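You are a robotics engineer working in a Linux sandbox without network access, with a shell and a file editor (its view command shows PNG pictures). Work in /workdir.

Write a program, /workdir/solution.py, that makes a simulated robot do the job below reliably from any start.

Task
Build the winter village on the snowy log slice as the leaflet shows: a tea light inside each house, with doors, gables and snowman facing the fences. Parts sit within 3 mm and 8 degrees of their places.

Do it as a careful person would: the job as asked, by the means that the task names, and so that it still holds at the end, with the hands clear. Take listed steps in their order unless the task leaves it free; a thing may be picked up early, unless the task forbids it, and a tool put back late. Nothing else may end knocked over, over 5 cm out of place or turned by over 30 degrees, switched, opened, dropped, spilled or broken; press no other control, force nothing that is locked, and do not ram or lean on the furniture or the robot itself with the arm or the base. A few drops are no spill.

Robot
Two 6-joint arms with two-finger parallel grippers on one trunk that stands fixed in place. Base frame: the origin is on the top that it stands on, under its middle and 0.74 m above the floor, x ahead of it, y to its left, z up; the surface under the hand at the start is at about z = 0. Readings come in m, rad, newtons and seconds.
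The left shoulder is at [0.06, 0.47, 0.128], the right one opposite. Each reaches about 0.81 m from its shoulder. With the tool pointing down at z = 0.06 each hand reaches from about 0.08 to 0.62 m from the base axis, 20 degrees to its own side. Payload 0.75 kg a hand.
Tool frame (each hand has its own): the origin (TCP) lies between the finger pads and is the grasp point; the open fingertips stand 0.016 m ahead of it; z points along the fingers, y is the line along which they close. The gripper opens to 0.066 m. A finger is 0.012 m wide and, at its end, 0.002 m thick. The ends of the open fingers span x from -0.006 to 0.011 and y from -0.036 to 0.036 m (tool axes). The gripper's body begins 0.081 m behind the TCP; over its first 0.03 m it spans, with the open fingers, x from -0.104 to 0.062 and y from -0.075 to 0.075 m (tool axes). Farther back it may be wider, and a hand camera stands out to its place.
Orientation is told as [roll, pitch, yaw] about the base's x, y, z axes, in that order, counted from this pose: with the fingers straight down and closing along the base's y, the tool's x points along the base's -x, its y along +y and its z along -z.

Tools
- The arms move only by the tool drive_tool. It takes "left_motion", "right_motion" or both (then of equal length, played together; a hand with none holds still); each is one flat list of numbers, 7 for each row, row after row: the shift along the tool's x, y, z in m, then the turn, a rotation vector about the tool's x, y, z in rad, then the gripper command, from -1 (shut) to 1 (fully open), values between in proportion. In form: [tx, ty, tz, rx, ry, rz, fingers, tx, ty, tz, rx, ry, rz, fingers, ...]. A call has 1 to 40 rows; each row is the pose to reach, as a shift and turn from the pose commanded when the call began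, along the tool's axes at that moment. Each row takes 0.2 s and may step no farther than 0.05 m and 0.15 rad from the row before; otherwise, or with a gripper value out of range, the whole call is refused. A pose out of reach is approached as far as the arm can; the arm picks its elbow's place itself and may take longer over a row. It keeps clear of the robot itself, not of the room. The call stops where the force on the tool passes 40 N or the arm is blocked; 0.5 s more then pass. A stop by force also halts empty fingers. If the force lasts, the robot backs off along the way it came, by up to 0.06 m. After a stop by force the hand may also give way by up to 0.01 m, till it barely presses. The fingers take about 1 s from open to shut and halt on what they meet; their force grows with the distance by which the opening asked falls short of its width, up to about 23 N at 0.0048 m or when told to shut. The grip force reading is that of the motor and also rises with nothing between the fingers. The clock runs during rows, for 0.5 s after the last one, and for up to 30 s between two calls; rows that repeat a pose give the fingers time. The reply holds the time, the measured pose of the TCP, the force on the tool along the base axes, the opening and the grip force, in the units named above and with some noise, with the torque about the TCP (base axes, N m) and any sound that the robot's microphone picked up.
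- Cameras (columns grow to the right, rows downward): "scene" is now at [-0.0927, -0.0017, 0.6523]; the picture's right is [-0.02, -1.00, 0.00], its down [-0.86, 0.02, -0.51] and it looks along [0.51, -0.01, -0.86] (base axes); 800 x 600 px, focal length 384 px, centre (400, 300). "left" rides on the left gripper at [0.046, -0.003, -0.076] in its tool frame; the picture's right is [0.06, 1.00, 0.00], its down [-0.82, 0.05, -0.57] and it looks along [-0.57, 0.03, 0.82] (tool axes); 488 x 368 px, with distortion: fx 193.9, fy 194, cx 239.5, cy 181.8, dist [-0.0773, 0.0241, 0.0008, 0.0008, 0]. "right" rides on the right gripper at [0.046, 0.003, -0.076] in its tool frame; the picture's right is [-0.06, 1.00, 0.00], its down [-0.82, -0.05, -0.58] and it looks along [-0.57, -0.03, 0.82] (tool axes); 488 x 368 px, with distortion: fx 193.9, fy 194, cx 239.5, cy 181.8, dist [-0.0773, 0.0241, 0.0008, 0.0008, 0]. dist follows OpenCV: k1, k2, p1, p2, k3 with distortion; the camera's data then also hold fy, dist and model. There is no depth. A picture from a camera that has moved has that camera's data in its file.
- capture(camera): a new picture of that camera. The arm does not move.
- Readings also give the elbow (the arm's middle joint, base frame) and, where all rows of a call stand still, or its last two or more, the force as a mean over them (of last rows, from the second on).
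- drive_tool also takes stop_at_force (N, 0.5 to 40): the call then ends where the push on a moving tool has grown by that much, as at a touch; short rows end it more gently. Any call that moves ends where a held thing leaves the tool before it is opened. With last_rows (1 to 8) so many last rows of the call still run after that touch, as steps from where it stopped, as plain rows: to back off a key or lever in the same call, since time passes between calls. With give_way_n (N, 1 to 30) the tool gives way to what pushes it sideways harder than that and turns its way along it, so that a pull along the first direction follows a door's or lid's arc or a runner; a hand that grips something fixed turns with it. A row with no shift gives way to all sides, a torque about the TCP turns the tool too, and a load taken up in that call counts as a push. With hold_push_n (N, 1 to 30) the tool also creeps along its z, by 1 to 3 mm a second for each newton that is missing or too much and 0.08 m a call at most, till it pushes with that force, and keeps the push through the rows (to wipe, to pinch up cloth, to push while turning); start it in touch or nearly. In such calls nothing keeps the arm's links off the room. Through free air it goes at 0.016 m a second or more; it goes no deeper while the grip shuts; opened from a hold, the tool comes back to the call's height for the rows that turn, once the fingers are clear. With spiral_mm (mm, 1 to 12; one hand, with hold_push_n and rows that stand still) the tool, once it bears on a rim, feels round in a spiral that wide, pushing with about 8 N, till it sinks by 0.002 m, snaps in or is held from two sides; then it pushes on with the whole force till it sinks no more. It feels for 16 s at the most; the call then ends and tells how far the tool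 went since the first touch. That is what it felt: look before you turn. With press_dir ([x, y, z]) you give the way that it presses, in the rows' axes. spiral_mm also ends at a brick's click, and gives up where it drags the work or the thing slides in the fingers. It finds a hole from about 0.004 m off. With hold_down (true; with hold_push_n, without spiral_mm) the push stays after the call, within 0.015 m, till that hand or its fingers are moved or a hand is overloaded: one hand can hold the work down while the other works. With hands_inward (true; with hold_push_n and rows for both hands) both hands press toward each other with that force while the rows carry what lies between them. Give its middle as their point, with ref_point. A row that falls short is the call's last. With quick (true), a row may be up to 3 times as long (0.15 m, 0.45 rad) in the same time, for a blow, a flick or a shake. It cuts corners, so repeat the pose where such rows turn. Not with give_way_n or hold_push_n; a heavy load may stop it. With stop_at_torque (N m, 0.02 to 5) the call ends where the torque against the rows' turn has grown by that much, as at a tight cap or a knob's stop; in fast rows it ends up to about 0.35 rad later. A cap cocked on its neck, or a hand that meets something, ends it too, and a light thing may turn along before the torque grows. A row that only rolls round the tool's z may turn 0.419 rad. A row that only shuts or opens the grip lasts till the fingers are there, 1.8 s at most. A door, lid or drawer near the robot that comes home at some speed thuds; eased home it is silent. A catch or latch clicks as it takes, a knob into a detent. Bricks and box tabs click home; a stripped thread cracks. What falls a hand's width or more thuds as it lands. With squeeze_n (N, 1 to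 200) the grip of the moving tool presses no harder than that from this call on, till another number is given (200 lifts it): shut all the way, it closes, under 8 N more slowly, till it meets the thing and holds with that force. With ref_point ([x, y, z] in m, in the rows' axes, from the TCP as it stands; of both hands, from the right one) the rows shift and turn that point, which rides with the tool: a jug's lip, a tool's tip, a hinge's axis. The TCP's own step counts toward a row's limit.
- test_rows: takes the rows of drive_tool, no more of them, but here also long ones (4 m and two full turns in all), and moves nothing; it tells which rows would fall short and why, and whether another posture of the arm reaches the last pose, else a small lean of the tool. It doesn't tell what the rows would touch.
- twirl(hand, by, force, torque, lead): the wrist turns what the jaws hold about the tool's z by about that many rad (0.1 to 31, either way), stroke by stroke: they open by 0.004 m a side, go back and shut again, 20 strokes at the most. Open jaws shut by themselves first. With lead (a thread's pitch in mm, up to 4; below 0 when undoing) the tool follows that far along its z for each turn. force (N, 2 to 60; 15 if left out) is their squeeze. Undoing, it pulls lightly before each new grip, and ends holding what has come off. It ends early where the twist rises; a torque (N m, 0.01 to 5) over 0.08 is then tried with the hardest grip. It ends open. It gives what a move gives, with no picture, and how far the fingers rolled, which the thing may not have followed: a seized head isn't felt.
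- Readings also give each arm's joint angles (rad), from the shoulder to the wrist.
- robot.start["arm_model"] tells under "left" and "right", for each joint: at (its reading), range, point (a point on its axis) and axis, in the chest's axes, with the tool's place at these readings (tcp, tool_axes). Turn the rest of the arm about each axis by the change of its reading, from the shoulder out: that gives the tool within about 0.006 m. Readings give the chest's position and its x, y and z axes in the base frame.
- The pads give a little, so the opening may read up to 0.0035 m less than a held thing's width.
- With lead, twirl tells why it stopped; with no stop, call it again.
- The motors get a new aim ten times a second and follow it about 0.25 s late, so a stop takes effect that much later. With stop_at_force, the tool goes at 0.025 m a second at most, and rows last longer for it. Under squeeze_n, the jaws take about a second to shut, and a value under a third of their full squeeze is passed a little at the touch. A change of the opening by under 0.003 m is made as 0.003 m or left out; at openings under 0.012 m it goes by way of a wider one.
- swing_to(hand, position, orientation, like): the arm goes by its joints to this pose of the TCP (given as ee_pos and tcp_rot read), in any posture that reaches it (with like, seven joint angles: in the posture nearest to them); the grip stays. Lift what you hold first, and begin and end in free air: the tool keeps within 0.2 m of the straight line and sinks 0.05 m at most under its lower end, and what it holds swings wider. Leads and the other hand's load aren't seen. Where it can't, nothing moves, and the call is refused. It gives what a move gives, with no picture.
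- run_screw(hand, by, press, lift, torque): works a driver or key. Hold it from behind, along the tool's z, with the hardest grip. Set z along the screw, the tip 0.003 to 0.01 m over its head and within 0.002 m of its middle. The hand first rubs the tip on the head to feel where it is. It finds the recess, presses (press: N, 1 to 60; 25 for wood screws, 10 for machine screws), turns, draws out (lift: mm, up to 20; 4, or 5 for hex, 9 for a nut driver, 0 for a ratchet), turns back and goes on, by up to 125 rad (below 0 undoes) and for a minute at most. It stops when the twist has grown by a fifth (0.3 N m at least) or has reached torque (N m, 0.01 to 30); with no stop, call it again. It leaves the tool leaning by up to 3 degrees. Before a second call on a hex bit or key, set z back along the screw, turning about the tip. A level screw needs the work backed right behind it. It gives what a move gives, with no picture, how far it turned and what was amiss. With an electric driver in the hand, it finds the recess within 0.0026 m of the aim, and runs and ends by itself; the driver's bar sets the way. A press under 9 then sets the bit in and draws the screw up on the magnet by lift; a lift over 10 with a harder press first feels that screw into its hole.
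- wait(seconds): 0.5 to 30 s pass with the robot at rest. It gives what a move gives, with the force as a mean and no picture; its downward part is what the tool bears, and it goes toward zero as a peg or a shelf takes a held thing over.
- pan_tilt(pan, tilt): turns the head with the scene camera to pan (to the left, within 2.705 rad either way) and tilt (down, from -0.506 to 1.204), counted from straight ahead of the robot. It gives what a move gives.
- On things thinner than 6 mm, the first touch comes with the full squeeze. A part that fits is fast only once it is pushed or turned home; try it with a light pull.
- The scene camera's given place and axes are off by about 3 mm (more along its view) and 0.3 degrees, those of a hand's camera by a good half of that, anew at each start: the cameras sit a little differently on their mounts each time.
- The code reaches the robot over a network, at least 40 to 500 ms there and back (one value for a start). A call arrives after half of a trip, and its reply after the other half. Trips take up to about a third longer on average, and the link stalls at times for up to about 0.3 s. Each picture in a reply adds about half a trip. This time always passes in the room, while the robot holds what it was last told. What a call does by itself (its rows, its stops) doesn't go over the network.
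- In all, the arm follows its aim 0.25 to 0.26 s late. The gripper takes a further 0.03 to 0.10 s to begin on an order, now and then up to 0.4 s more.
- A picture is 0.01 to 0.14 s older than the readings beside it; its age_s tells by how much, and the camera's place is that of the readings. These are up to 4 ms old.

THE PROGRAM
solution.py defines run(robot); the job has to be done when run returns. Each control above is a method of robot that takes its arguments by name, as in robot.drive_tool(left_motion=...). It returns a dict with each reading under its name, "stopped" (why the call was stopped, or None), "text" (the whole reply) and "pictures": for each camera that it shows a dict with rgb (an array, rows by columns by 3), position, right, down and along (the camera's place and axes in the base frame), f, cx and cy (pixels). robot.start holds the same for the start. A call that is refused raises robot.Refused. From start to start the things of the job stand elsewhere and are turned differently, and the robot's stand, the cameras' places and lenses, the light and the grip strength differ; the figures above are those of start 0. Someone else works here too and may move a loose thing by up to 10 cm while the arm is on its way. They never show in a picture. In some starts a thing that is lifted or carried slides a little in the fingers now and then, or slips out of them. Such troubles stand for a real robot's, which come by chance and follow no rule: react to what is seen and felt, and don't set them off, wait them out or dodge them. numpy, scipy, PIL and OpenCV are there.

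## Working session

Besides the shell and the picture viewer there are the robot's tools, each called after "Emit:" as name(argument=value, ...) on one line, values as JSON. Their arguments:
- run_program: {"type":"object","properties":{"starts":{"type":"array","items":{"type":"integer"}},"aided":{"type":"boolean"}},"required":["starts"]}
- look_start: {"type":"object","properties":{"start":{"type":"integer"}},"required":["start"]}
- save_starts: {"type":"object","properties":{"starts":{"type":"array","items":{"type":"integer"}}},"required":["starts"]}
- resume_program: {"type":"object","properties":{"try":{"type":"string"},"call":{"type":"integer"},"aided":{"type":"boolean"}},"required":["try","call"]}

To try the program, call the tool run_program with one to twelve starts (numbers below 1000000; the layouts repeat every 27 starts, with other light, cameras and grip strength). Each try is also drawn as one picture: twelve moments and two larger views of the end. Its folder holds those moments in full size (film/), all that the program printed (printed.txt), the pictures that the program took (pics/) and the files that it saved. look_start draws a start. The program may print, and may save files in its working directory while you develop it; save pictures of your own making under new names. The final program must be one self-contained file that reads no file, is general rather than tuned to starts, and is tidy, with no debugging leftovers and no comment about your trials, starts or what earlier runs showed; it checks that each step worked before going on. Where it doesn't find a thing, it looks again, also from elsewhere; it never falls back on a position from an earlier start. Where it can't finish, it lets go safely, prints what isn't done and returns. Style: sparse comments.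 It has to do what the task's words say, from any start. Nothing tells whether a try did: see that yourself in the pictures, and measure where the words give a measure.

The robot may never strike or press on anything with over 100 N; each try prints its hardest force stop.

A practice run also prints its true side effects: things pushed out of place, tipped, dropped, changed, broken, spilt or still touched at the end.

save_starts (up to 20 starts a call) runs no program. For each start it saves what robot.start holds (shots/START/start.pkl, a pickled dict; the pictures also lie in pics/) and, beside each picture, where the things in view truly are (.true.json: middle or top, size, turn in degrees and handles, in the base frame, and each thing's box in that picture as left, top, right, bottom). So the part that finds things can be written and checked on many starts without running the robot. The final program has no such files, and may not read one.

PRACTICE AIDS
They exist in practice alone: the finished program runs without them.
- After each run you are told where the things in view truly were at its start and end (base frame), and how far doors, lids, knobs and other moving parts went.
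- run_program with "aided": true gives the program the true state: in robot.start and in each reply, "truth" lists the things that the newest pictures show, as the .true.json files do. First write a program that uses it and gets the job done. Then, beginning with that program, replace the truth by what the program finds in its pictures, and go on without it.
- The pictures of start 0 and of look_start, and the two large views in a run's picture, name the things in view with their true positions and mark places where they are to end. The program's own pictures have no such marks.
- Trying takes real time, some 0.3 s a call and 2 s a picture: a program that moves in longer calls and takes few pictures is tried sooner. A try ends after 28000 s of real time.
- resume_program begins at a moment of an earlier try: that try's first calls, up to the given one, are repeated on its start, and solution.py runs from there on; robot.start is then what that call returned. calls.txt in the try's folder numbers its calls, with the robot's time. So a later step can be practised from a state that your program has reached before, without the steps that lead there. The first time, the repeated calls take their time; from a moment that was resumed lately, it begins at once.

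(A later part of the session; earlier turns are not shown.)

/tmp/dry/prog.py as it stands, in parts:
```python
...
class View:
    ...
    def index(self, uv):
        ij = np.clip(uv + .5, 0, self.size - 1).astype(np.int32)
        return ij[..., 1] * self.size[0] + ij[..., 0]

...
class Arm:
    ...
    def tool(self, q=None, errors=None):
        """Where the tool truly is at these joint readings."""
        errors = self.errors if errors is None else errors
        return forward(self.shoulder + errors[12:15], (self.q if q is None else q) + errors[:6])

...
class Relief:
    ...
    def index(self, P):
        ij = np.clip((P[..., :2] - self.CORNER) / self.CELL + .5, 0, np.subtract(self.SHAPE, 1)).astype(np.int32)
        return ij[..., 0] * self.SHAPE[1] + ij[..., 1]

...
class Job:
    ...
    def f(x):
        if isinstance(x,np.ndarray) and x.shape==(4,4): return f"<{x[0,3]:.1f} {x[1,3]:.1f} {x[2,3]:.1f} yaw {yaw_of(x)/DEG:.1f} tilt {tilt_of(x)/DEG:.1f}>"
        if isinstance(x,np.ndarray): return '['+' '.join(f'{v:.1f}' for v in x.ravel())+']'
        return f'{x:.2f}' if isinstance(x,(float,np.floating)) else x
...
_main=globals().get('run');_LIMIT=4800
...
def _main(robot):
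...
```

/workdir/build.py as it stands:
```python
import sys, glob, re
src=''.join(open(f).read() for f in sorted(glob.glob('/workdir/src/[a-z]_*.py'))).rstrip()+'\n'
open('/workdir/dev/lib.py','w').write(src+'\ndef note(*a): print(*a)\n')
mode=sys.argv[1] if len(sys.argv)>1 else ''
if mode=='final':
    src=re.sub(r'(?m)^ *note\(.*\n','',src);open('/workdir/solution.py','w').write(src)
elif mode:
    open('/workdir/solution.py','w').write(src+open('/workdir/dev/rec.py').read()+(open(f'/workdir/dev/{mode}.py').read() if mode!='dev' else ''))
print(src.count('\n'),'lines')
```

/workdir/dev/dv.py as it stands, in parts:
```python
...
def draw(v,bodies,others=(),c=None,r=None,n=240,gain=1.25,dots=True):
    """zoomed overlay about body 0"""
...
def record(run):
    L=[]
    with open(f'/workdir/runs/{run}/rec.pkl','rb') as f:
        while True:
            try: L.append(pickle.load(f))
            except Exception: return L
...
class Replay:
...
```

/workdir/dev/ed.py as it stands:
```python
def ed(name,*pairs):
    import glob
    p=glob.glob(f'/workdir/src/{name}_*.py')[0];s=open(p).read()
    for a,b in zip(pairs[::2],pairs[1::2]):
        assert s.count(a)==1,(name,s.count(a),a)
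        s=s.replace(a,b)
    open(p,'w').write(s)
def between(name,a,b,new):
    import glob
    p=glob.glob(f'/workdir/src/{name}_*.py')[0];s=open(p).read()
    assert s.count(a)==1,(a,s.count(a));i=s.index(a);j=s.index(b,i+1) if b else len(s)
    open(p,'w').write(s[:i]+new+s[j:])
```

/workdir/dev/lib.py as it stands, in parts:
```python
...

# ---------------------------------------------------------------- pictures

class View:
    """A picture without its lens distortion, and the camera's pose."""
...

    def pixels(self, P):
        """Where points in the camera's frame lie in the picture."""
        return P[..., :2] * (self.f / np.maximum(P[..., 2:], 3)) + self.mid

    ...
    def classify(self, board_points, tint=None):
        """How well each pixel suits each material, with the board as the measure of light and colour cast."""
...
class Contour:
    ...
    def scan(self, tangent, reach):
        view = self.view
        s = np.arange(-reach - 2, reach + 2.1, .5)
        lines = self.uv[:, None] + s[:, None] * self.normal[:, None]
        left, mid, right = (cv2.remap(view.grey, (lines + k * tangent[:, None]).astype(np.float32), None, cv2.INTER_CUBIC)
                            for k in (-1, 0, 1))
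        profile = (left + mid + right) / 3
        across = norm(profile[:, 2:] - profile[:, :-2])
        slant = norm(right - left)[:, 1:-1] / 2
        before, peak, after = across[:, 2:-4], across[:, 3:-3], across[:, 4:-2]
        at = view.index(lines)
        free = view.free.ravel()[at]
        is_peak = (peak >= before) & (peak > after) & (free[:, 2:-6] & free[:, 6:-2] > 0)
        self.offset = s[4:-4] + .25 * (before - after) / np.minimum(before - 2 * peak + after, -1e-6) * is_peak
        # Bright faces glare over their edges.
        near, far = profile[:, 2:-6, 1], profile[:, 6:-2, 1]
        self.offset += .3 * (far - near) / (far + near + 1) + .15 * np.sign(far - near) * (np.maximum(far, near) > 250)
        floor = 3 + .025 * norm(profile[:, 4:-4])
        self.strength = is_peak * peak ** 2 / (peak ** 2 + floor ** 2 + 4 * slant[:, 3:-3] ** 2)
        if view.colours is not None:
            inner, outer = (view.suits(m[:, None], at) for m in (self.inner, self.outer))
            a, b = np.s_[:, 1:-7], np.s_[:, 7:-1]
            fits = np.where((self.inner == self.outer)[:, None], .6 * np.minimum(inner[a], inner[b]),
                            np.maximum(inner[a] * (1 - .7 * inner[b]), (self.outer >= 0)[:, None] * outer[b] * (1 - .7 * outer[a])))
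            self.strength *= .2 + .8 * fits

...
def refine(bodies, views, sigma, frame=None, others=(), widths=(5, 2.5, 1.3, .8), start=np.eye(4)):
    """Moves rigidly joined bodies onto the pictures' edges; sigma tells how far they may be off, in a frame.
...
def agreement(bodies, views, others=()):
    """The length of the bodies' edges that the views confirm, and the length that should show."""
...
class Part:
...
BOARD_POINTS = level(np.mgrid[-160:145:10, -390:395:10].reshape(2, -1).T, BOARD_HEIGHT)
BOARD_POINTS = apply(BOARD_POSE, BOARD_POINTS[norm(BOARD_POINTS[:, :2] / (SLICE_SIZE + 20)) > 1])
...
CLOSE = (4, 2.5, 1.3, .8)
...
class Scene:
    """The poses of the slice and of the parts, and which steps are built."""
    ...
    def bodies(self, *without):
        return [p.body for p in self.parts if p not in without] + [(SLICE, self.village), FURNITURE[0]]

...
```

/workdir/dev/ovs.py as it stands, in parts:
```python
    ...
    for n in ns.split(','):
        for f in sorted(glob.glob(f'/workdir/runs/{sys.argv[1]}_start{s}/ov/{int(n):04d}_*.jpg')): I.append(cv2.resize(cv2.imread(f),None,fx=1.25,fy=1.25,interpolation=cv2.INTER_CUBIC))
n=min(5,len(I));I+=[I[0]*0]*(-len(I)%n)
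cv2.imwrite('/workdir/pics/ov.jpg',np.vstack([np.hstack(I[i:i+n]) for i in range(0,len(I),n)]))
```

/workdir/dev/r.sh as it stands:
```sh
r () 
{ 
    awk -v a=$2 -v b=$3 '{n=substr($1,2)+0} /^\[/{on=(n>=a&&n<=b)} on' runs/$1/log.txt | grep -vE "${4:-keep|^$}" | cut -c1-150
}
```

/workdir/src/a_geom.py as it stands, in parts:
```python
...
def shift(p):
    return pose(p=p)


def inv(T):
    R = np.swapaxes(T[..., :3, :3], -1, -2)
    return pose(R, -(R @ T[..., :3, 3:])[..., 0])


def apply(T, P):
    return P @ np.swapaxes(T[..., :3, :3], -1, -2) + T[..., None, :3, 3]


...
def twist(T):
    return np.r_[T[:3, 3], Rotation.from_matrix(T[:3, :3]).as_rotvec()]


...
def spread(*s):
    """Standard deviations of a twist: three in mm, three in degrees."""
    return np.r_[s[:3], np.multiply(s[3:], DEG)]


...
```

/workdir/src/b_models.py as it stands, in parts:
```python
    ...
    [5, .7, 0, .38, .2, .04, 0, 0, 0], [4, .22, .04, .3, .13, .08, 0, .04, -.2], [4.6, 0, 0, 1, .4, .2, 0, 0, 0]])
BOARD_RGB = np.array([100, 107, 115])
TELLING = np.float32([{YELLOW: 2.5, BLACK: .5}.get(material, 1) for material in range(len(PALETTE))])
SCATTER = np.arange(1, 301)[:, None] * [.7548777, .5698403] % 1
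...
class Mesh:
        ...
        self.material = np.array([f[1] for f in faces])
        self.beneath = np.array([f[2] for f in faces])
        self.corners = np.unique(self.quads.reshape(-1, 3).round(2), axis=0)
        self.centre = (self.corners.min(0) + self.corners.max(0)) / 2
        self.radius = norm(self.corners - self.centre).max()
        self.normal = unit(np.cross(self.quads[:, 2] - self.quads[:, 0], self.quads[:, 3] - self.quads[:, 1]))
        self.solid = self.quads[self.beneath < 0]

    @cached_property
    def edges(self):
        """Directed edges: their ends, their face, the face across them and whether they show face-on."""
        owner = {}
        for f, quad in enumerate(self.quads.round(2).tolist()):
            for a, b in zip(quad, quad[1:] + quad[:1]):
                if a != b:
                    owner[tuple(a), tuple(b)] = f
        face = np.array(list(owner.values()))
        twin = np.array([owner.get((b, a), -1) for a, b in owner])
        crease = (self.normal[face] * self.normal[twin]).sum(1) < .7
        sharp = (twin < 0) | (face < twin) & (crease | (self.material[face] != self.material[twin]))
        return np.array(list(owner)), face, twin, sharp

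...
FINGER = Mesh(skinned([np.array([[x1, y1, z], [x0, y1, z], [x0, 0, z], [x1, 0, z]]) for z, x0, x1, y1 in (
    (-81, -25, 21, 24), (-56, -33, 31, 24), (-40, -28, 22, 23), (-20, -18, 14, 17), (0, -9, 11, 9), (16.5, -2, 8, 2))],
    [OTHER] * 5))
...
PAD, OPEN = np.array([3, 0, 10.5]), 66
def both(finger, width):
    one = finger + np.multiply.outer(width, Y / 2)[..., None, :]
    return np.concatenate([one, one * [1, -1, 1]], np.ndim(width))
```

```bash
cd /workdir && source dev/r.sh; r 017_start7 405 440 "keep|^$"; ls runs/017_start7/ov | awk '{n=substr($1,1,4)+0} n>405&&n<440'
```

```text
[407] village [330.0 2.5 43.1 0.4 -0.4 -0.4] 0.58
[407] SEATED green fir [0.1 -0.4 0.8 -0.5 1.1 -0.2] 0.42 [0.2 -0.3 0.1 0.1 0.1 -0.1] 0.45
[407] PLAN 12 green fir 3.22 True left 56.00 48.00 <270.3 281.7 51.3 yaw -128.9 tilt 15.0> <294.7 114.5 72.6 yaw -0.4 tilt 15.4>
[409] look green fir [1.1 -0.6 0.2 0.0 0.0 -0.5] 0.37 38.89
[410] settle [1.6 2.1 0.9 0.2 -0.2 -0.3] [9.4 0.0 0.0 0.0 0.0 13.6] [-0.6 13.1 3.4 -0.4 -1.0 6.0]
[411] settle [1.0 1.3 1.0 0.3 -0.1 0.0] [5.6 0.0 0.0 0.0 0.0 0.0] [4.0 13.3 2.8 -0.2 -0.7 5.3]
[412] settle [-0.3 0.1 1.7 0.5 -0.1 -0.3] [0.0 0.0 0.0 0.0 0.0 0.0] [0.8 11.5 1.5 3.5 1.8 -2.8]
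[413] look green fir [-0.3 -0.2 0.6 -0.0 -0.0 0.5] 0.34 55.54
[414] settle [-0.2 0.4 -1.8 0.2 0.2 -0.1] [0.0 6.1 0.0 0.0 0.0 0.0] [-2.7 15.3 4.4 -0.9 -2.2 1.5]
[415] settle [0.6 0.4 -0.3 0.2 0.1 -0.2] [2.4 0.0 0.0 0.0 0.0 0.0] [-0.6 16.0 0.9 -0.3 2.3 3.4]
[416] grip green fir [1.1 0.6 -0.8 0.0 -0.1 0.2] 34.70 34
[418] hold green fir [0.1 0.6 -0.1 0.3 0.6 0.1] 0.41 [0.0 0.6 -0.3 0.4 1.4 1.5] 0.42 34.70
[418] PLAN 12 green fir 1.63 True left 35.70 49.70 <269.8 279.6 73.6 yaw -128.6 tilt 15.2> <296.0 113.8 72.0 yaw -0.2 tilt 15.9>
[420] hold green fir [-0.1 0.3 -0.3 -0.0 0.5 -0.2] 0.37 [-0.2 0.3 -0.6 0.3 1.8 0.8] 0.38 34.70
[420] village [328.7 -0.3 42.8 -0.0 0.0 0.1] 0.67
[421] settle [-0.3 1.8 -4.1 0.4 0.4 -0.3] [0.0 9.2 0.0 0.0 3.9 0.0] [4.0 19.4 7.3 -5.6 -4.3 0.0]
[422] settle [2.1 -0.9 0.9 -0.4 -0.2 -0.4] [0.0 0.0 0.0 7.7 -7.0 0.0] [2.5 18.2 0.6 1.9 4.2 -0.6]
[423] settle [-0.2 0.6 1.2 0.0 0.2 -0.2] [0.0 -2.4 0.0 0.0 0.0 11.6] [0.7 16.3 -0.1 4.3 -1.9 0.4]
[424] hold green fir [0.2 0.2 -0.5 0.2 0.5 -0.1] 0.33 [-0.5 0.2 2.3 0.6 5.7 -1.9] 0.32 34.70
[424] village [328.8 0.1 43.1 0.1 -0.0 0.3] 0.63
[424] settle [0.1 0.5 0.1 -0.1 -0.2 0.2] [0.0 0.0 0.0 0.0 0.0 14.4] [0.7 16.3 -0.1 4.3 -1.9 0.4]
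[425] lower 1 2.31 0.26 0.70 False [292.0 111.0]
[426] lower 1 4.13 1.95 1.00 False [291.9 111.4]
[427] lower 1 5.94 2.05 5.00 True [291.9 111.4]
[428] lower 11 5.94 6.77 -0.20 False [291.6 112.2]
[429] lower 1 7.75 7.80 0.60 False [291.5 112.1]
[430] lower 1 9.56 9.26 1.20 False [291.4 112.1]
[431] lower 1 11.38 10.15 2.90 True [291.4 111.6]
[433] hold green fir [0.3 -0.0 0.1 0.3 -0.1 0.0] 0.31 [-10.5 0.0 26.4 2.1 66.5 5.6] 0.36 34.70
[433] village [328.8 0.2 43.0 0.0 -0.0 0.3] 0.60
[433] PECK green fir 0 [0.1 0.5 0.1 -0.1 -0.2 0.2] [291.9 112.2] 10 [0.1 -0.5 -0.8 0.7 -0.3 -0.5]
[437] village [328.2 0.7 43.8 0.0 0.3 -0.3] 0.56
[437] SEATED green fir [-1.8 -1.5 2.2 -0.5 -4.2 1.0] 0.61 [-0.0 -0.9 -0.0 0.2 -0.1 -0.0] 0.50
Setback: the green fir does not sit in its place
0407_SEATED.jpg
0409_look.jpg
0413_look.jpg
0418_hold.jpg
0420_hold.jpg
0424_hold.jpg
0433_hold.jpg
0437_SEATED.jpg
```

```bash
cd /workdir && cat > dev/raw.py <<'E'
# usage: raw.py RUN start:n,n ... (n = call index as in the log; shows the last capture at or before)
import sys,pickle,cv2,numpy as np
from dv import record
I=[];crop=sys.argv[2]
for a in sys.argv[3:]:
    s,ns=a.split(':');L=record(f'{sys.argv[1]}_start{s}')
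    for n in map(int,ns.split(',')):
        i=n-1
        while L[i][0]!='capture': i-=1
        p=list(L[i][2]['pictures'].values())[0];im=np.array(p['rgb'])[::-1,::-1,::-1]
        if crop=='c': im=cv2.resize(im[20:260,130:370],None,fx=2,fy=2,interpolation=cv2.INTER_CUBIC)
        im=np.ascontiguousarray(im);cv2.putText(im,f'{s}:{i+1}',(3,14),0,.5,(0,255,255),1);I.append(im)
n=min(4,len(I));I+=[I[0]*0]*(-len(I)%n)
cv2.imwrite('/workdir/pics/ov.jpg',np.vstack([np.hstack(I[i:i+n]) for i in range(0,len(I),n)]))
E
cd dev && python raw.py 017 c 7:389,398,413,418,424,432,435,578 
```

```text
(no output)
```

View /workdir/pics/ov.jpg

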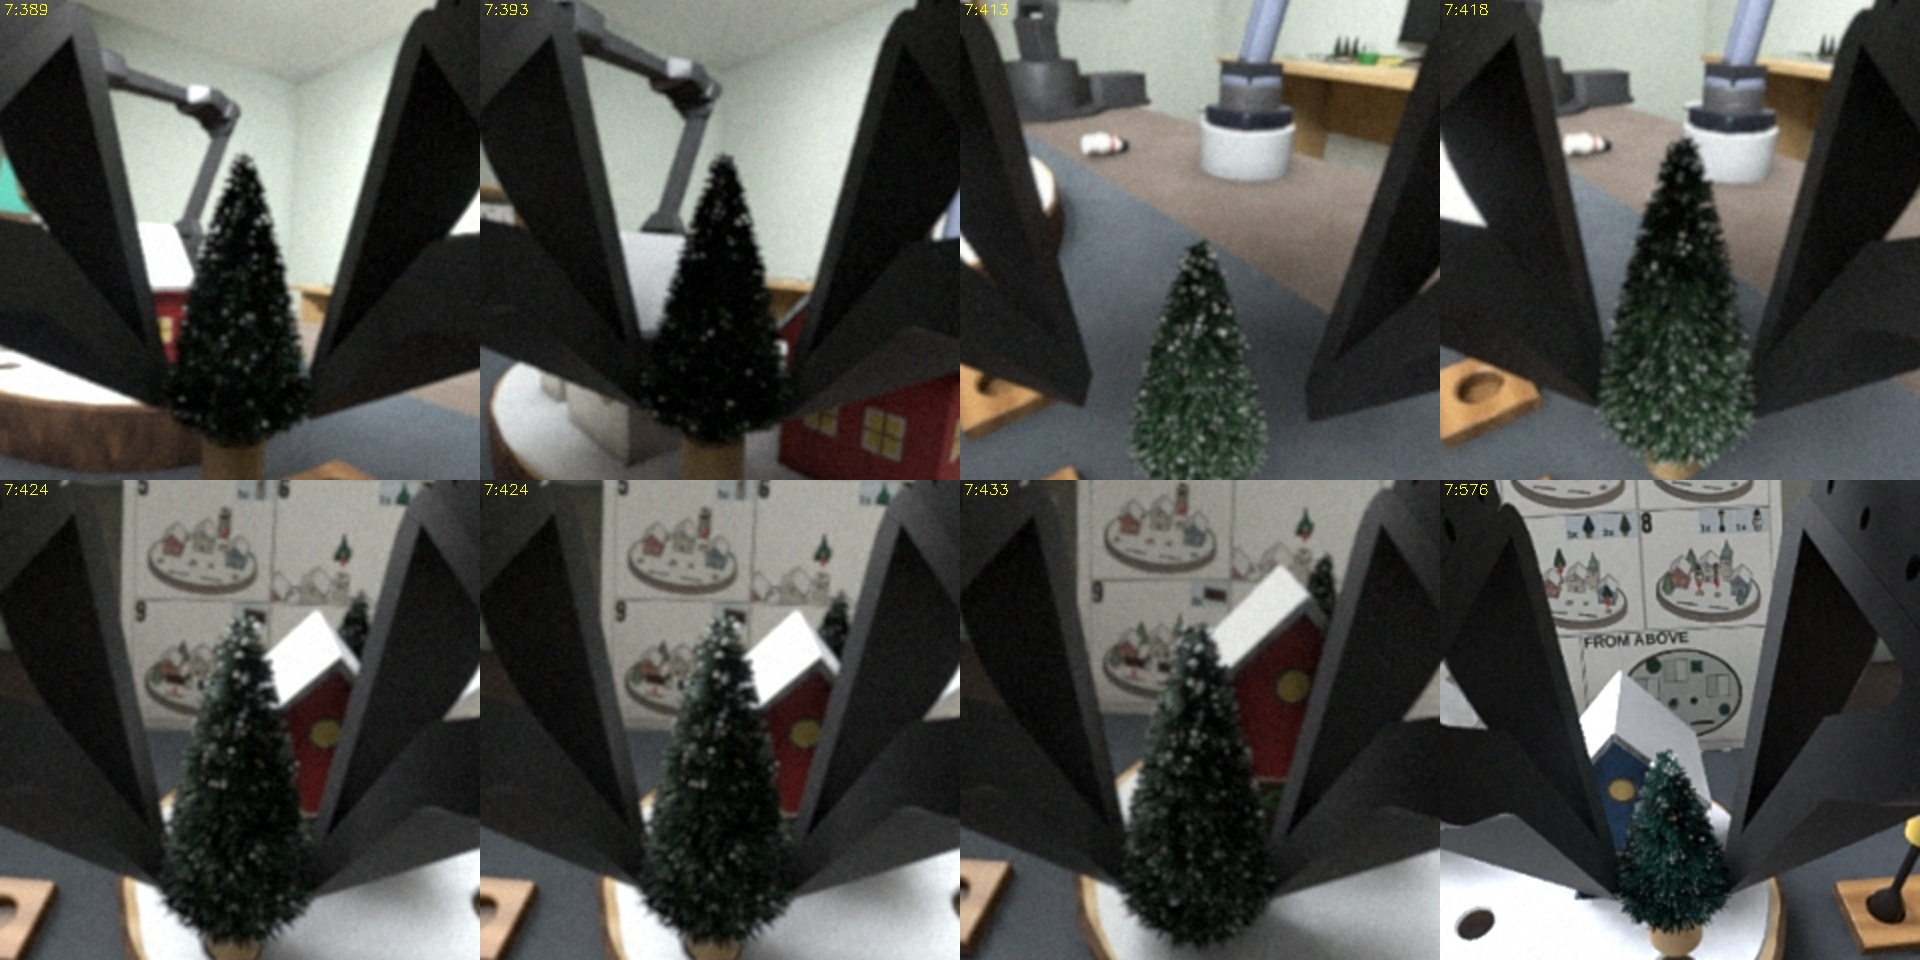

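```bash
cd /workdir && cat > dev/cache.py <<'E'
# replays a run with its own program and stores the state at every hand picture
import sys,os,pickle,importlib.util,copy,numpy as np
from dv import Replay,Done
run=sys.argv[1];os.makedirs('/tmp/rp',exist_ok=True);os.chdir('/tmp/rp')
sp=importlib.util.spec_from_file_location('prog',f'/workdir/runs/{run}/prog.py');P=importlib.util.module_from_spec(sp);sp.loader.exec_module(P)
R=Replay(run);E=[];P.note=lambda *a:None;P.print=lambda *a:None
hv=P.Job.hand_view
def hand_view(self,arm):
    v=hv(self,arm);f=sys._getframe(1);who=[]
    while f and len(who)<3: who.append(f.f_code.co_name);f=f.f_back
    part=sys._getframe(1).f_locals.get('part') or arm.held;sc=self.scene
    E.append(dict(n=R.i,who=who,arm=arm.name,cam=v.T.copy(),tool=arm.tool(),q=arm.q,errors=arm.errors,width=arm.width,opening=arm.opening,tint=arm.tint,village=sc.village,
      parts=[(p.kind,p.T.copy()) for p in sc.parts],me=sc.parts.index(part) if part in sc.parts else None,built={i:sc.parts.index(p) for i,p in sc.built.items()},
      as_taken=part.as_taken if part else None,in_hand=part.in_hand if part else None,view=v,cal=[a.errors for a in self.arms]))
    if len(E)>20: e=E[-21];e['cam']=e.pop('view').T
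    return v
P.Job.hand_view=hand_view
try: P._main(R)
except Done as e: print(e)
for e in E:
    if 'view' in e: e['cam']=e.pop('view').T
    e['pic']=R.L[e['n']-1][2]['pictures'][e['arm']]
os.makedirs('/workdir/cache',exist_ok=True);pickle.dump(E,open(f'/workdir/cache/{run}.pkl','wb'));print(run,len(E),R.i,len(R.L))
E
export OMP_NUM_THREADS=1 OPENBLAS_NUM_THREADS=1; cd dev; (for s in 0 1 2; do timeout 280 python cache.py 017_start$s; done) & (for s in 3 7; do timeout 280 python cache.py 017_start$s; done); wait
```

```text
017_start3 183 654 654
017_start0 203 696 696
017_start7 183 635 635
017_start1 204 713 713
017_start2 177 610 610
```

```bash
cd /workdir && grep -h " hold " runs/017_start*/log.txt | python3 -c "
import sys,re
for l in sys.stdin:
    m=re.match(r'\[(\d+)\] hold (.*?) \[(.*?)\] (\S+) \[(.*?)\] (\S+) (\S+)',l)
    if float(m[6])>float(m[4])+.06: print(l.strip())
" | head -80; for s in 0 1 2 3 7; do grep -c " hold " runs/017_start$s/log.txt; done
```

```text
[84] hold tea light [-0.3 -0.0 -0.1 0.2 -0.8 -0.1] 0.59 [0.1 0.0 0.0 0.6 -4.3 0.2] 0.68 33.60
[466] hold green fir [0.9 0.4 -0.6 0.3 0.3 -0.5] 0.35 [1.7 0.4 0.3 2.2 0.9 1.5] 0.47 34.60
[523] hold teal fir [0.5 0.0 0.3 0.0 0.6 -0.0] 0.42 [1.3 -0.3 -0.5 0.7 4.5 1.3] 0.53 27.70
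[532] hold teal fir [-0.5 0.9 -0.1 0.3 0.1 0.6] 0.35 [1.5 0.6 -2.2 2.2 8.8 2.4] 0.55 27.20
[536] hold teal fir [0.1 0.4 0.1 0.2 -0.1 0.3] 0.23 [-1.0 0.3 2.6 1.1 7.1 0.5] 0.49 26.60
[540] hold teal fir [0.3 0.1 0.1 -0.1 0.1 -0.1] 0.22 [-11.4 0.3 23.6 -12.6 -17.7 -0.2] 0.52 25.10
[544] hold teal fir [-0.9 0.0 -0.2 0.1 -0.5 0.2] 0.28 [-5.2 0.0 14.1 1.3 32.7 6.7] 0.43 25.10
[589] hold teal fir [-0.2 0.1 -0.0 -0.1 -0.2 0.0] 0.32 [6.7 0.7 -8.1 -3.8 12.0 -2.6] 0.41 15.00
[49] hold tea light [1.1 -0.1 2.1 0.1 -0.4 -0.1] 0.60 [1.2 -0.1 3.9 0.2 -2.9 -0.5] 0.73 33.80
[61] hold tea light [0.4 -0.0 -0.4 0.4 -1.5 0.1] 0.59 [1.4 0.0 -1.7 0.1 -5.3 0.7] 0.68 33.80
[162] hold white house [-0.0 0.3 2.2 0.8 1.9 0.0] 0.44 [0.6 -0.0 5.3 0.1 -0.3 -0.2] 0.66 47.40
[286] hold blue roof [-0.0 0.0 1.5 -0.0 0.1 0.2] 0.58 [-0.2 -0.2 4.0 -0.5 -3.6 0.3] 0.74 50.20
[384] hold green fir [0.4 0.2 -0.1 -0.1 1.1 -0.0] 0.40 [-1.1 0.4 1.4 0.4 5.7 0.8] 0.48 35.70
[399] hold green fir [-0.4 0.4 -0.3 0.5 0.3 -0.3] 0.37 [-1.1 0.5 -0.6 1.4 11.9 -0.2] 0.46 35.70
[402] hold green fir [-0.8 0.4 -0.3 0.6 0.1 -0.3] 0.37 [-0.7 0.4 -1.3 1.2 12.0 0.1] 0.47 35.70
[413] hold green fir [-0.1 -0.0 -0.1 0.4 0.0 -0.2] 0.25 [-13.6 -0.8 33.0 -11.2 56.6 -19.7] 0.48 35.30
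[453] hold green fir [0.2 -0.0 0.0 -0.1 0.1 0.8] 0.29 [4.8 0.9 8.8 -2.3 -6.6 -6.8] 0.39 35.30
[538] hold green fir [-1.1 0.3 0.1 -0.5 0.6 1.8] 0.38 [-0.8 0.4 0.9 -0.9 6.2 1.7] 0.47 35.30
[58] hold tea light [-0.1 0.1 -0.3 0.1 -1.0 -0.1] 0.63 [0.2 0.0 -1.1 0.3 -2.1 -0.0] 0.70 33.70
[219] hold red roof [1.0 -0.1 2.0 -0.2 -1.3 0.7] 0.42 [3.4 -0.1 5.8 -0.3 5.9 0.2] 0.85 50.20
[328] hold spire [0.9 0.2 1.0 -0.2 0.0 -0.1] 0.48 [0.3 -0.7 4.7 1.2 4.6 2.1] 0.55 28.40
[353] hold green fir [-0.4 -0.0 -0.7 0.2 0.7 -0.4] 0.43 [0.4 0.1 -3.9 0.2 0.5 -1.0] 0.53 35.10
[385] hold green fir [0.1 0.1 0.1 0.2 0.0 -0.1] 0.30 [0.3 -0.1 0.7 0.9 5.8 1.0] 0.37 35.50
[424] hold teal fir [0.6 -0.1 0.2 0.3 -0.2 -0.2] 0.52 [0.5 -0.1 -1.7 0.9 -7.4 -0.1] 0.60 27.20
[436] hold lamp [0.2 0.3 -0.0 -0.3 -1.9 0.1] 0.46 [1.2 0.2 -1.8 -0.4 -3.2 -0.0] 0.53 15.80
[438] hold lamp [0.4 0.1 -0.1 -0.5 -1.7 -0.0] 0.52 [1.4 0.2 -1.9 -0.4 -4.0 0.6] 0.60 15.80
[441] hold lamp [0.2 0.4 0.0 -0.1 -0.9 0.0] 0.48 [1.1 0.2 -1.5 -0.3 -3.8 0.3] 0.60 15.80
[78] hold tea light [0.7 0.3 1.6 0.0 -0.3 -0.1] 0.62 [0.9 0.5 3.2 0.5 -2.8 0.2] 0.70 33.80
[185] hold blue house [-0.2 0.5 1.9 0.4 -0.4 -0.1] 0.65 [0.3 0.5 2.6 0.2 -2.5 -0.1] 0.74 47.30
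[190] hold blue house [-0.1 0.5 1.5 0.1 -0.7 -0.2] 0.62 [0.3 0.5 2.4 0.0 -2.4 -0.2] 0.72 47.30
[215] hold red roof [-1.0 -0.1 -0.1 0.0 1.4 0.1] 0.57 [0.7 2.0 -1.6 -12.5 6.4 -3.2] 0.67 50.20
[291] hold blue roof [-0.2 0.0 2.3 -0.2 -2.0 -0.3] 0.39 [-0.4 -0.3 6.1 1.0 -2.8 -0.1] 0.66 50.20
[298] hold blue roof [-0.8 -1.2 -0.6 0.6 0.2 -0.1] 0.46 [0.7 0.2 -5.1 1.5 -3.7 0.0] 0.66 50.50
[406] hold green fir [-0.2 0.3 0.2 0.7 0.6 -0.5] 0.32 [-5.3 -0.1 8.5 -0.9 17.0 -4.3] 0.41 34.60
[419] hold green fir [0.4 0.2 0.3 0.7 -0.1 -0.3] 0.33 [-3.7 -0.5 25.9 13.4 49.7 9.9] 0.41 34.60
[485] hold teal fir [-0.1 0.2 -0.3 0.3 0.1 -0.0] 0.46 [-0.6 0.5 -2.4 -0.0 -9.1 0.7] 0.53 27.80
[501] hold lamp [-0.1 0.1 -0.3 -0.2 -0.4 0.0] 0.26 [1.5 0.2 -3.1 -1.1 -3.9 0.3] 0.46 15.90
[636] hold lamp [0.7 -0.4 0.1 0.7 0.3 -0.1] 0.34 [-6.2 -0.3 6.3 -2.4 -32.5 4.8] 0.65 15.70
[61] hold tea light [1.0 0.1 0.3 -0.2 -0.4 0.1] 0.51 [3.7 -0.0 -3.3 -0.3 -1.6 -0.7] 0.61 33.80
[116] hold tea light [-0.4 0.1 -0.2 -0.1 -0.4 0.1] 0.47 [1.2 -0.0 -2.0 -0.5 -3.9 -0.5] 0.56 33.80
[501] hold green fir [0.9 -0.1 0.1 -0.5 -0.0 0.4] 0.35 [1.1 -1.3 -0.5 1.4 -11.6 0.7] 0.45 35.30
[547] hold green fir [-0.3 -0.7 0.0 -1.1 0.1 0.4] 0.31 [-0.8 -0.1 -0.5 -3.2 -7.5 -0.7] 0.46 35.30
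[560] hold green fir [-0.3 -0.2 -0.7 -1.1 0.2 0.0] 0.45 [0.4 -0.3 -4.2 -0.8 -7.5 -1.3] 0.53 35.30
74
81
72
70
69
```

```bash
cd /workdir/dev && cat > ch.py <<'E'
from dv import *
def events(run): return pickle.load(open(f'/workdir/cache/{run}.pkl','rb'))
def allev(pat='*'):
    out=[]
    for f in sorted(glob.glob(f'/workdir/cache/{pat}.pkl')):
        for e in pickle.load(open(f,'rb')):
            e['run']=f.split('/')[-1][:-4];e['id']=e['run'].replace('_start','.')+':'+str(e['n']);e['kind']=e['parts'][e['me']][0] if e['me'] is not None else '';out.append(e)
    return out
def mkview(e):
    v=View(e['pic'],e['cam'],[apply(e['tool'],both(FINGER.quads,e['width']))]);v.classify(BOARD_POINTS,e['tint']);return v
_S=Scene()
def mkscene(e):
    import copy
    s=copy.copy(_S);s.village=e['village'];s.parts=[Part(k,T) for k,T in e['parts']];s.built={i:s.parts[j] for i,j in e['built'].items()}
    return s,(s.parts[e['me']] if e['me'] is not None else None)
def sheet(I,n=6,name='ov'):
    I=list(I);n=min(n,len(I));I+=[I[0]*0]*(-len(I)%n)
    cv2.imwrite(f'/workdir/pics/{name}.jpg',np.vstack([np.hstack(I[i:i+n]) for i in range(0,len(I),n)])[...,::-1])
def tag(im,t): cv2.putText(im,t,(3,14),0,.45,(255,255,0),1);return im
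E
cat > m1.py <<'E'
from ch import *
import sys
E=[e for e in allev() if e['kind']==sys.argv[1] and e['who'][0] in ('look_at','check_hold')]
lean=lambda e: np.degrees(np.arcsin(-(inv(e['parts'][e['me']][1])@e['tool'])[2,0]))
E.sort(key=lambda e:-lean(e));print([(e['id'],round(lean(e))) for e in E[:60]])
I=[]
for e in E[:36:3]:
    v=mkview(e);s,p=mkscene(e)
    I.append(tag(draw(v,[p.body],s.bodies(p),n=320,r=p.mesh.radius*1.3,gain=1.8),e['id']+' %d'%lean(e)))
sheet(I)
E
python ../build.py; python m1.py 'green fir'
```

```text
1675 lines
[('017.1:453', 72), ('017.1:468', 64), ('017.1:506', 60), ('017.1:504', 60), ('017.1:513', 59), ('017.1:511', 59), ('017.1:538', 59), ('017.1:515', 59), ('017.1:525', 59), ('017.1:522', 59), ('017.7:391', 45), ('017.7:389', 45), ('017.7:393', 45), ('017.7:385', 45), ('017.7:403', 45), ('017.7:382', 45), ('017.0:425', 38), ('017.2:358', 38), ('017.2:367', 38), ('017.2:353', 38), ('017.0:439', 38), ('017.2:343', 38), ('017.0:433', 38), ('017.0:451', 38), ('017.0:435', 38), ('017.3:366', 38), ('017.2:351', 38), ('017.1:350', 38), ('017.2:345', 38), ('017.3:376', 38), ('017.3:388', 38), ('017.0:428', 38), ('017.1:355', 38), ('017.3:373', 37), ('017.3:371', 37), ('017.1:347', 37), ('017.1:357', 37), ('017.1:359', 37), ('017.1:369', 37), ('017.3:362', 37), ('017.1:388', 17), ('017.1:384', 16), ('017.1:402', 16), ('017.1:399', 16), ('017.1:413', 16), ('017.1:382', 16), ('017.3:419', 16), ('017.3:403', 16), ('017.7:420', 16), ('017.7:413', 15), ('017.7:433', 15), ('017.2:385', 15), ('017.7:424', 15), ('017.3:406', 15), ('017.2:381', 15), ('017.7:409', 15), ('017.2:396', 15), ('017.2:379', 15), ('017.7:491', 15), ('017.1:377', 15)]
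```

View /workdir/pics/ov.jpg

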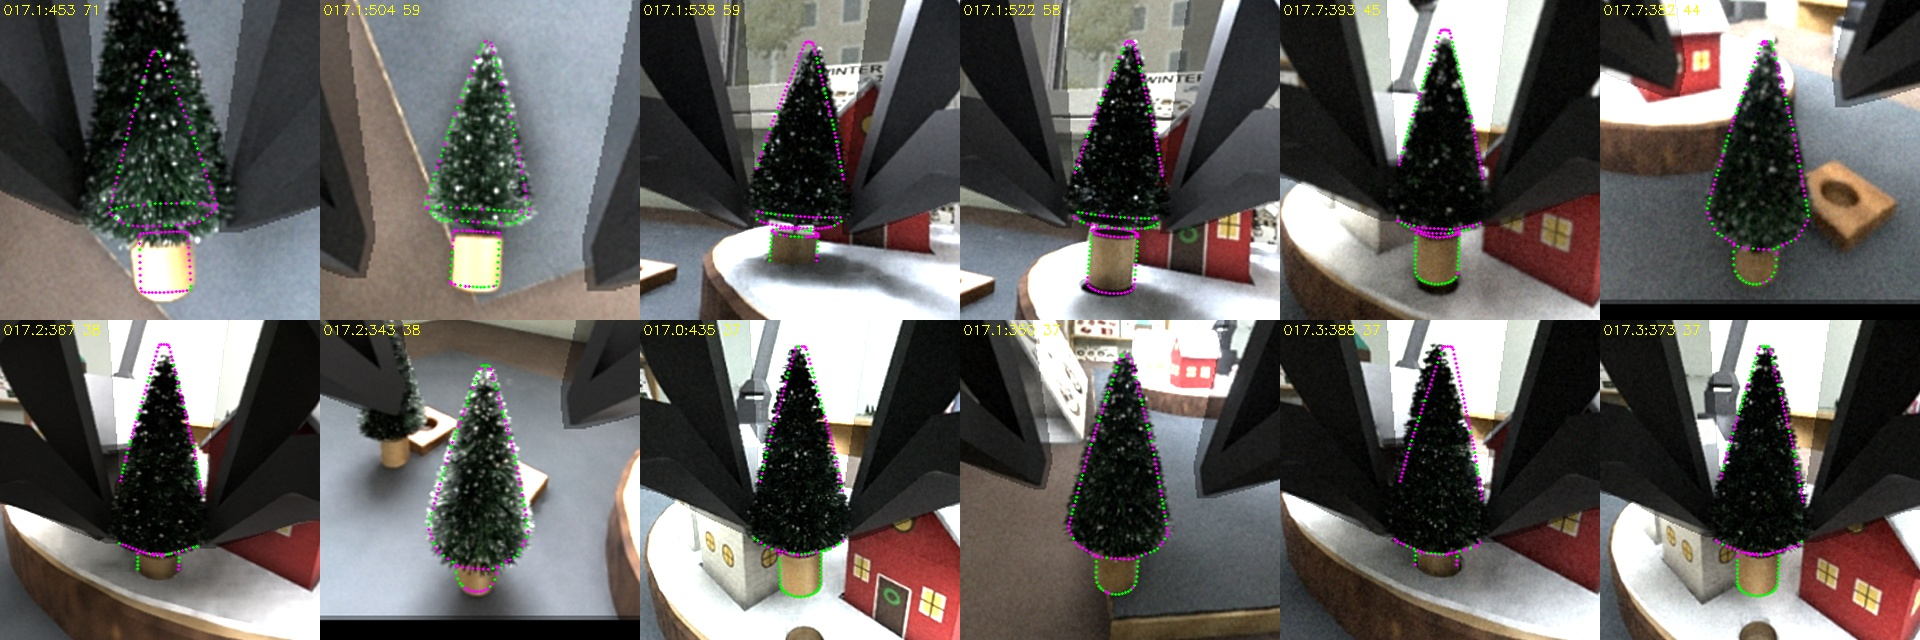

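```bash
cd /workdir/dev && cp -r ../src /workdir/src_017 && python - <<'E'
from ed import *
ed('b',"""        crease = (self.normal[face] * self.normal[twin]).sum(1) < .7
""","""        crease = ((self.normal[face] * self.normal[twin]).sum(1) < .7) & ~np.isin(self.material[face], BRISTLES)
""","""BOARD_RGB = np.array([100, 107, 115])
""","""BOARD_RGB, BRISTLES = np.array([100, 107, 115]), (FIR, TEAL)
""")
ed('c',"""    def pixels(self, P):""","""    @cached_property
    def smooth(self):
        \"\"\"The picture without the bristles and snow specks of the firs.\"\"\"
        return cv2.medianBlur(cv2.medianBlur(self.rgb, 7), 7).astype(np.float32)

    def pixels(self, P):""",
"""        left, mid, right = (cv2.remap(view.grey, (lines + k * tangent[:, None]).astype(np.float32), None, cv2.INTER_CUBIC)
                            for k in (-1, 0, 1))
""","""        beside, bristly = np.float32([lines + k * tangent[:, None] for k in (-1, 0, 1)]), np.isin(self.inner, BRISTLES)
        left, mid, right = samples = np.array([cv2.remap(view.grey, at, None, cv2.INTER_CUBIC) for at in beside])
        if bristly.any():
            samples[:, bristly] = [cv2.remap(view.smooth, at[bristly], None, cv2.INTER_CUBIC) for at in beside]
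""")
E
python ../build.py; cat > m2.py <<'E'
from ch import *
import sys
lib.note=lambda *a:None
E=[e for e in allev() if e['kind']==sys.argv[1] and e['who'][0] in ('check_hold',)]
I=[];S=spread(1,1,1,1,1,1)
for e in E:
    v=mkview(e);s,p=mkscene(e);tool=e['tool'];pads=tool@shift(PAD);others=s.bodies(p)
    if e['who'][1]=='pick': at=e['as_taken'];print()
    taken=tool@at;o=[]
    for sig,w in ((spread(.7, .5, .5, .7, .7, 1), CLOSE[1:]),(spread(3, 1, 4, 3, 10, 3), (6, *CLOSE))):
        T=refine([(p.mesh,taken)],[v],sig,pads,others,w)[0]@taken;a=agreement([(p.mesh,T)],[v],others)
        o+=[twist(inv(pads)@T@inv(taken)@pads)/S,round(a[0]/a[1],2)]
    print(e['id'],*[np.round(x,1) if np.ndim(x) else x for x in o],'foot',(T[:3,3]-taken[:3,3]).round(1))
    if len(sys.argv)>2: v.rgb=v.smooth.astype(np.uint8)
    I.append(tag(draw(v,[(p.mesh,T)],others,n=240,r=p.mesh.radius*1.3,gain=1.8),e['id']))
sheet(I[:40],8)
E
python m2.py 'green fir' s
```

```text
1682 lines

017.0:433 [ 1.7  0.2 -0.2  1.6 -0.5 -2.6] 0.56 [ 2.1  0.2 -1.2  2.4 -0.8 -2.1] 0.59 foot [-1.  -2.2 -0.3]
017.0:435 [ 1.9  0.2 -0.7  1.8 -0.3 -2.9] 0.62 [ 2.3  0.1 -1.6  2.4 -0.7 -2.4] 0.62 foot [ 0.8  2.8 -0.2]
017.0:439 [ 1.9  0.3 -0.6  1.7 -0.4 -2.9] 0.63 [ 2.3  0.2 -1.7  2.  -0.7 -2.8] 0.64 foot [ 0.9  2.7 -0.1]
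017.0:451 [ 2.1  0.3 -0.3  0.7 -0.8 -1.2] 0.54 [ 2.   0.2 -0.5  1.5 -4.3 -0.3] 0.55 foot [-0.4  0.2 -0.8]

017.0:464 [ 1.3  0.4  0.1  0.5  0.6 -0.7] 0.44 [ 1.2  0.3  1.1  0.6  1.8 -2.2] 0.47 foot [-1.  -1.4 -1.4]
017.0:466 [ 1.3  0.   0.2  0.4  0.5 -0.4] 0.43 [ 1.9  0.1 -1.1  1.   1.4 -0.5] 0.48 foot [-2.8 -0.4  0.6]
017.0:469 [ 1.1  0.1 -0.3  0.4  0.3 -0.4] 0.46 [ 2.3 -0.2 -1.8  1.3  6.3 -0.8] 0.52 foot [-5.6 -1.2  1.2]
017.0:481 [ 1.3  0.1  0.4  0.8 -0.3 -0.6] 0.45 [  1.3  -0.3  -1.    1.  -11.2  -0.3] 0.53 foot [ 3.7 -0.7  1.2]

017.1:355 [-0.   0.3 -0.1 -0.4 -0.3  0.9] 0.42 [ 0.6  0.  -2.8 -1.  -1.7  1.2] 0.51 foot [1.  1.3 1.9]
017.1:357 [ 0.   0.2 -0.5 -0.5 -0.5  0.9] 0.49 [ 0.8 -0.1 -3.7 -1.2 -1.8  0.8] 0.59 foot [1.8 0.9 2.5]
017.1:359 [-0.   0.2 -0.6 -0.4 -0.3  0.7] 0.49 [ 0.8 -0.  -3.9 -1.2 -1.8  0.7] 0.59 foot [2.  1.1 2.6]
017.1:369 [-0.5 -0.3 -0.6  0.1  0.  -0.3] 0.37 [-0.6 -0.2 -3.9  1.1 -6.1 -0.8] 0.56 foot [-1.2 -0.2  3.6]

017.1:382 [ 0.3 -0.3 -1.1 -0.1  0.4 -0. ] 0.36 [ 1.5 -0.2 -3.4 -0.1  1.6  0.7] 0.48 foot [1.5 2.8 2.8]
017.1:384 [0.8 0.1 0.  0.  0.7 0. ] 0.39 [ 0.9 -0.2 -2.4 -0.7  2.4 -0.5] 0.46 foot [-2.8  0.1  2. ]
017.1:388 [ 0.4  0.  -0.4 -0.2  0.7  0.1] 0.42 [ 1.5  0.2 -1.8 -0.6  8.9  0.6] 0.45 foot [-6.4  0.6  1.5]
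017.1:399 [-0.9  0.3 -0.4  0.4  0.3 -0.3] 0.44 [-0.3  0.2 -1.   0.4  9.8 -1.5] 0.52 foot [-4.8 -0.3  1.4]
017.1:402 [-1.   0.1 -0.6  0.5  0.2 -0.4] 0.4 [ 0.2  0.2 -2.2  0.6  9.9 -0.7] 0.45 foot [-5.7 -0.2  2.5]
017.1:413 [-0.5  0.2 -0.5  0.7  0.1 -0.4] 0.28 [-0.1  0.  -3.1  2.5 15.6 -0.8] 0.54 foot [-8.3 -1.2  4. ]
017.1:453 [ 0.2  0.5 -0.   1.6 -0.2 -0.9] 0.22 [ 0.   0.1 -4.   5.4 16.4 -3.4] 0.64 foot [-4.6 -1.3  9.7]

017.1:511 [ 0.4  0.1  0.6 -0.2 -0.   0.8] 0.3 [-0.8  0.4  3.7  0.2  9.7  0.1] 0.36 foot [0.5 0.1 1.1]
017.1:513 [-0.9 -0.1 -0.2 -0.4 -0.2  1.3] 0.53 [-0.9 -0.1 -0.3 -1.6 -0.9  0.6] 0.53 foot [0.5 0.7 0.9]
017.1:515 [-0.7 -0.1 -0.2 -0.4 -0.4  1.2] 0.53 [-0.8 -0.1  0.1 -0.2 -2.1  1.5] 0.55 foot [1.3 1.  0.7]
017.1:522 [-1.4 -0.1 -0.3 -0.7 -0.7  2.1] 0.49 [-1.4 -0.1 -0.4 -1.1 -3.1  2.1] 0.53 foot [1.5 1.6 1.4]
017.1:525 [-1.3 -0.1 -0.6 -0.6 -1.   2. ] 0.52 [-1.4 -0.1 -0.4 -0.8 -4.4  2.3] 0.58 foot [2.1 1.7 1.4]
017.1:538 [-1.5 -0.1 -0.4 -0.9  0.3  3.1] 0.49 [ 1.  -0.2 -3.6 -2.2  6.4  2.6] 0.52 foot [-6.8 -0.5  1.3]

017.2:351 [-0.1  0.  -0.2  0.2 -0.1 -0.2] 0.45 [-0.1  0.1  0.9  1.7 -0.5  1.5] 0.46 foot [ 0.8  0.4 -0.6]
017.2:353 [-0.   0.1 -1.6  0.4 -0.  -0.7] 0.54 [ 0.4  0.1 -2.9  0.1 -0.2 -1. ] 0.59 foot [1.2 1.6 2. ]
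017.2:358 [ 0.2  0.2 -1.4  0.4 -0.5 -0.7] 0.51 [ 0.6  0.1 -3.   1.3 -1.   0.6] 0.55 foot [1.2 1.4 2. ]
017.2:367 [-0.2  0.1 -1.2 -0.  -0.6 -0.1] 0.47 [ 1.6  0.  -3.9 -0.8  3.5 -1.3] 0.54 foot [3.8 3.8 2.1]

017.2:379 [ 0.1  0.2 -0.1 -0.3  0.2  0.3] 0.4 [-0.3  0.3  1.  -0.5  1.   0.7] 0.43 foot [-0.4  0.5 -0.8]
017.2:381 [ 0.2 -0.2 -0.7 -0.8  0.4  0.6] 0.41 [ 0.5 -0.3 -1.5 -0.8  0.1  0.8] 0.46 foot [-0.9  0.2  1.3]
017.2:385 [ 0.   0.1 -0.4 -0.7  0.4  0.3] 0.35 [ 0.7 -0.4 -1.3 -0.2  6.   0.2] 0.41 foot [-4.1 -0.3  1.1]
017.2:396 [ 0.2 -0.1  0.2 -0.1 -0.  -0.1] 0.46 [ 0.1 -0.1  0.3 -0.3 -2.2 -0.5] 0.45 foot [ 1.1  0.  -0.3]

017.3:371 [ 0.5  0.4 -1.5 -0.2 -0.2  0.1] 0.49 [ 1.2  0.3 -3.7 -0.9 -0.7 -0.8] 0.54 foot [2.4 1.7 2.2]
017.3:373 [ 0.4  0.5 -1.3 -0.1  0.2  0.1] 0.54 [ 0.9  0.4 -3.1 -0.1  0.2  0.4] 0.58 foot [2.3 1.5 1.9]
017.3:376 [ 0.6  0.6 -1.  -0.1 -0.3 -0. ] 0.45 [ 1.3  0.5 -3.1  0.  -1.7  0.6] 0.55 foot [2.  1.  1.7]
017.3:388 [-0.2  0.4 -0.1  0.8  0.1 -1.3] 0.38 [ 1.   0.3 -4.3  2.3 -0.5 -1.6] 0.48 foot [1.5 3.  2.8]

017.3:401 [ 0.3  0.5  0.2  1.1  0.  -0.5] 0.38 [-1.3  0.9  5.7  2.   0.9 -1.1] 0.47 foot [ 1.8  1.5 -5.1]
017.3:403 [ 0.3  0.3 -0.1  0.8  0.1 -0.5] 0.46 [ 1.   0.6 -3.4  1.7  0.8 -1. ] 0.48 foot [-2.3 -0.4  2.9]
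017.3:406 [ 0.1  0.5 -0.1  0.8  0.4 -0.3] 0.47 [ 0.7  0.6 -1.2  1.6  4.5 -0.2] 0.51 foot [-3.1 -0.1  1. ]
017.3:419 [ 0.4  0.5  0.1  0.9 -0.1 -0.4] 0.41 [0.6 0.1 0.6 1.9 4.9 0.2] 0.41 foot [-2.7 -0.7 -0.8]

017.7:389 [ 0.1 -0.1  0.2  0.1  0.  -0.4] 0.52 [ 0.1 -0.2  0.5 -0.6 -0.  -1.2] 0.52 foot [-0.5 -0.  -0.4]
017.7:391 [-0.   0.  -0.2  0.1  0.  -0.3] 0.57 [ 0.   0.  -0.3  0.1  0.2 -0.4] 0.57 foot [0.1 0.4 0.2]
017.7:393 [ 0.2 -0.  -0.1  0.2 -0.1 -0.3] 0.58 [ 0.3 -0.  -0.2  0.8 -0.1  0.2] 0.56 foot [ 0.1  0.4 -0. ]
017.7:403 [ 0.4 -0.  -0.4  0.  -0.4 -0.1] 0.48 [ 1.2  0.  -1.5 -0.   0.9 -0.1] 0.5 foot [1.7 1.7 0.3]

017.7:418 [ 0.1  0.4 -1.  -0.1  0.9 -0. ] 0.43 [ 0.6  0.3 -2.8 -0.7  1.5 -0.5] 0.49 foot [1.7 1.2 2.6]
017.7:420 [-0.1 -0.2 -0.7 -0.2  0.7  0. ] 0.46 [ 0.3 -0.2 -2.3 -0.5  1.3 -0.4] 0.49 foot [-1.5 -0.1  2.2]
017.7:424 [ 0.  -0.2 -0.3 -0.4  0.6  0.3] 0.44 [-0.1 -0.4 -0.3 -0.1  3.8 -0.3] 0.47 foot [-1.8 -0.4  0.4]
017.7:433 [ 0.3 -0.1  0.3  0.5 -0.2 -0.3] 0.41 [-0.1 -0.2 -0.2  0.4 -5.4 -0.7] 0.42 foot [ 2.7 -0.5  0.2]

017.7:486 [ 0.3 -0.  -0.   0.   0.3 -0.1] 0.47 [ 0.3 -0.   0.1 -0.2  0.9 -0.8] 0.48 foot [ 0.7 -0.2 -0.2]
017.7:488 [ 0.2 -0.   0.3 -0.1  0.3 -0.1] 0.5 [-0.1 -0.1  0.8 -0.4  1.3 -1.5] 0.49 foot [-0.3  0.2 -0.7]
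017.7:491 [ 0.1 -0.2  0.4  0.1  0.4 -0.1] 0.46 [-0.7 -0.3  3.1 -0.9  1.3 -1.5] 0.53 foot [ 0.5 -0.6 -2.8]
017.7:501 [ 0.1 -0.6  0.5  0.6 -0.1 -0.4] 0.48 [ 0.5 -1.1  1.3  1.1  1.1 -1.8] 0.52 foot [-1.8 -0.8 -1.3]

017.7:545 [-0.1 -0.8  0.4 -1.8 -0.3  0.5] 0.47 [ 0.5 -0.3  1.9 -2.6 11.   1.5] 0.48 foot [ 5.1 -2.4 -1.4]
017.7:547 [-0.2 -0.8  0.3 -1.9 -0.1  0.4] 0.48 [-0.6 -0.2 -0.2 -3.1 -5.4 -0.6] 0.58 foot [-3.3 -0.5  0.4]
017.7:550 [-0.3 -0.5  0.6 -2.4 -0.4  0.6] 0.58 [-0.4 -0.  -0.  -3.2 -4.5 -0.4] 0.69 foot [-2.9 -0.7 -0.2]
017.7:560 [-1.  -0.4  0.  -0.4  0.1 -0.1] 0.18 [ -0.7  -0.4  -3.5  -4.2 -11.9  -1.5] 0.61 foot [-6.5 -0.1  3.6]
```

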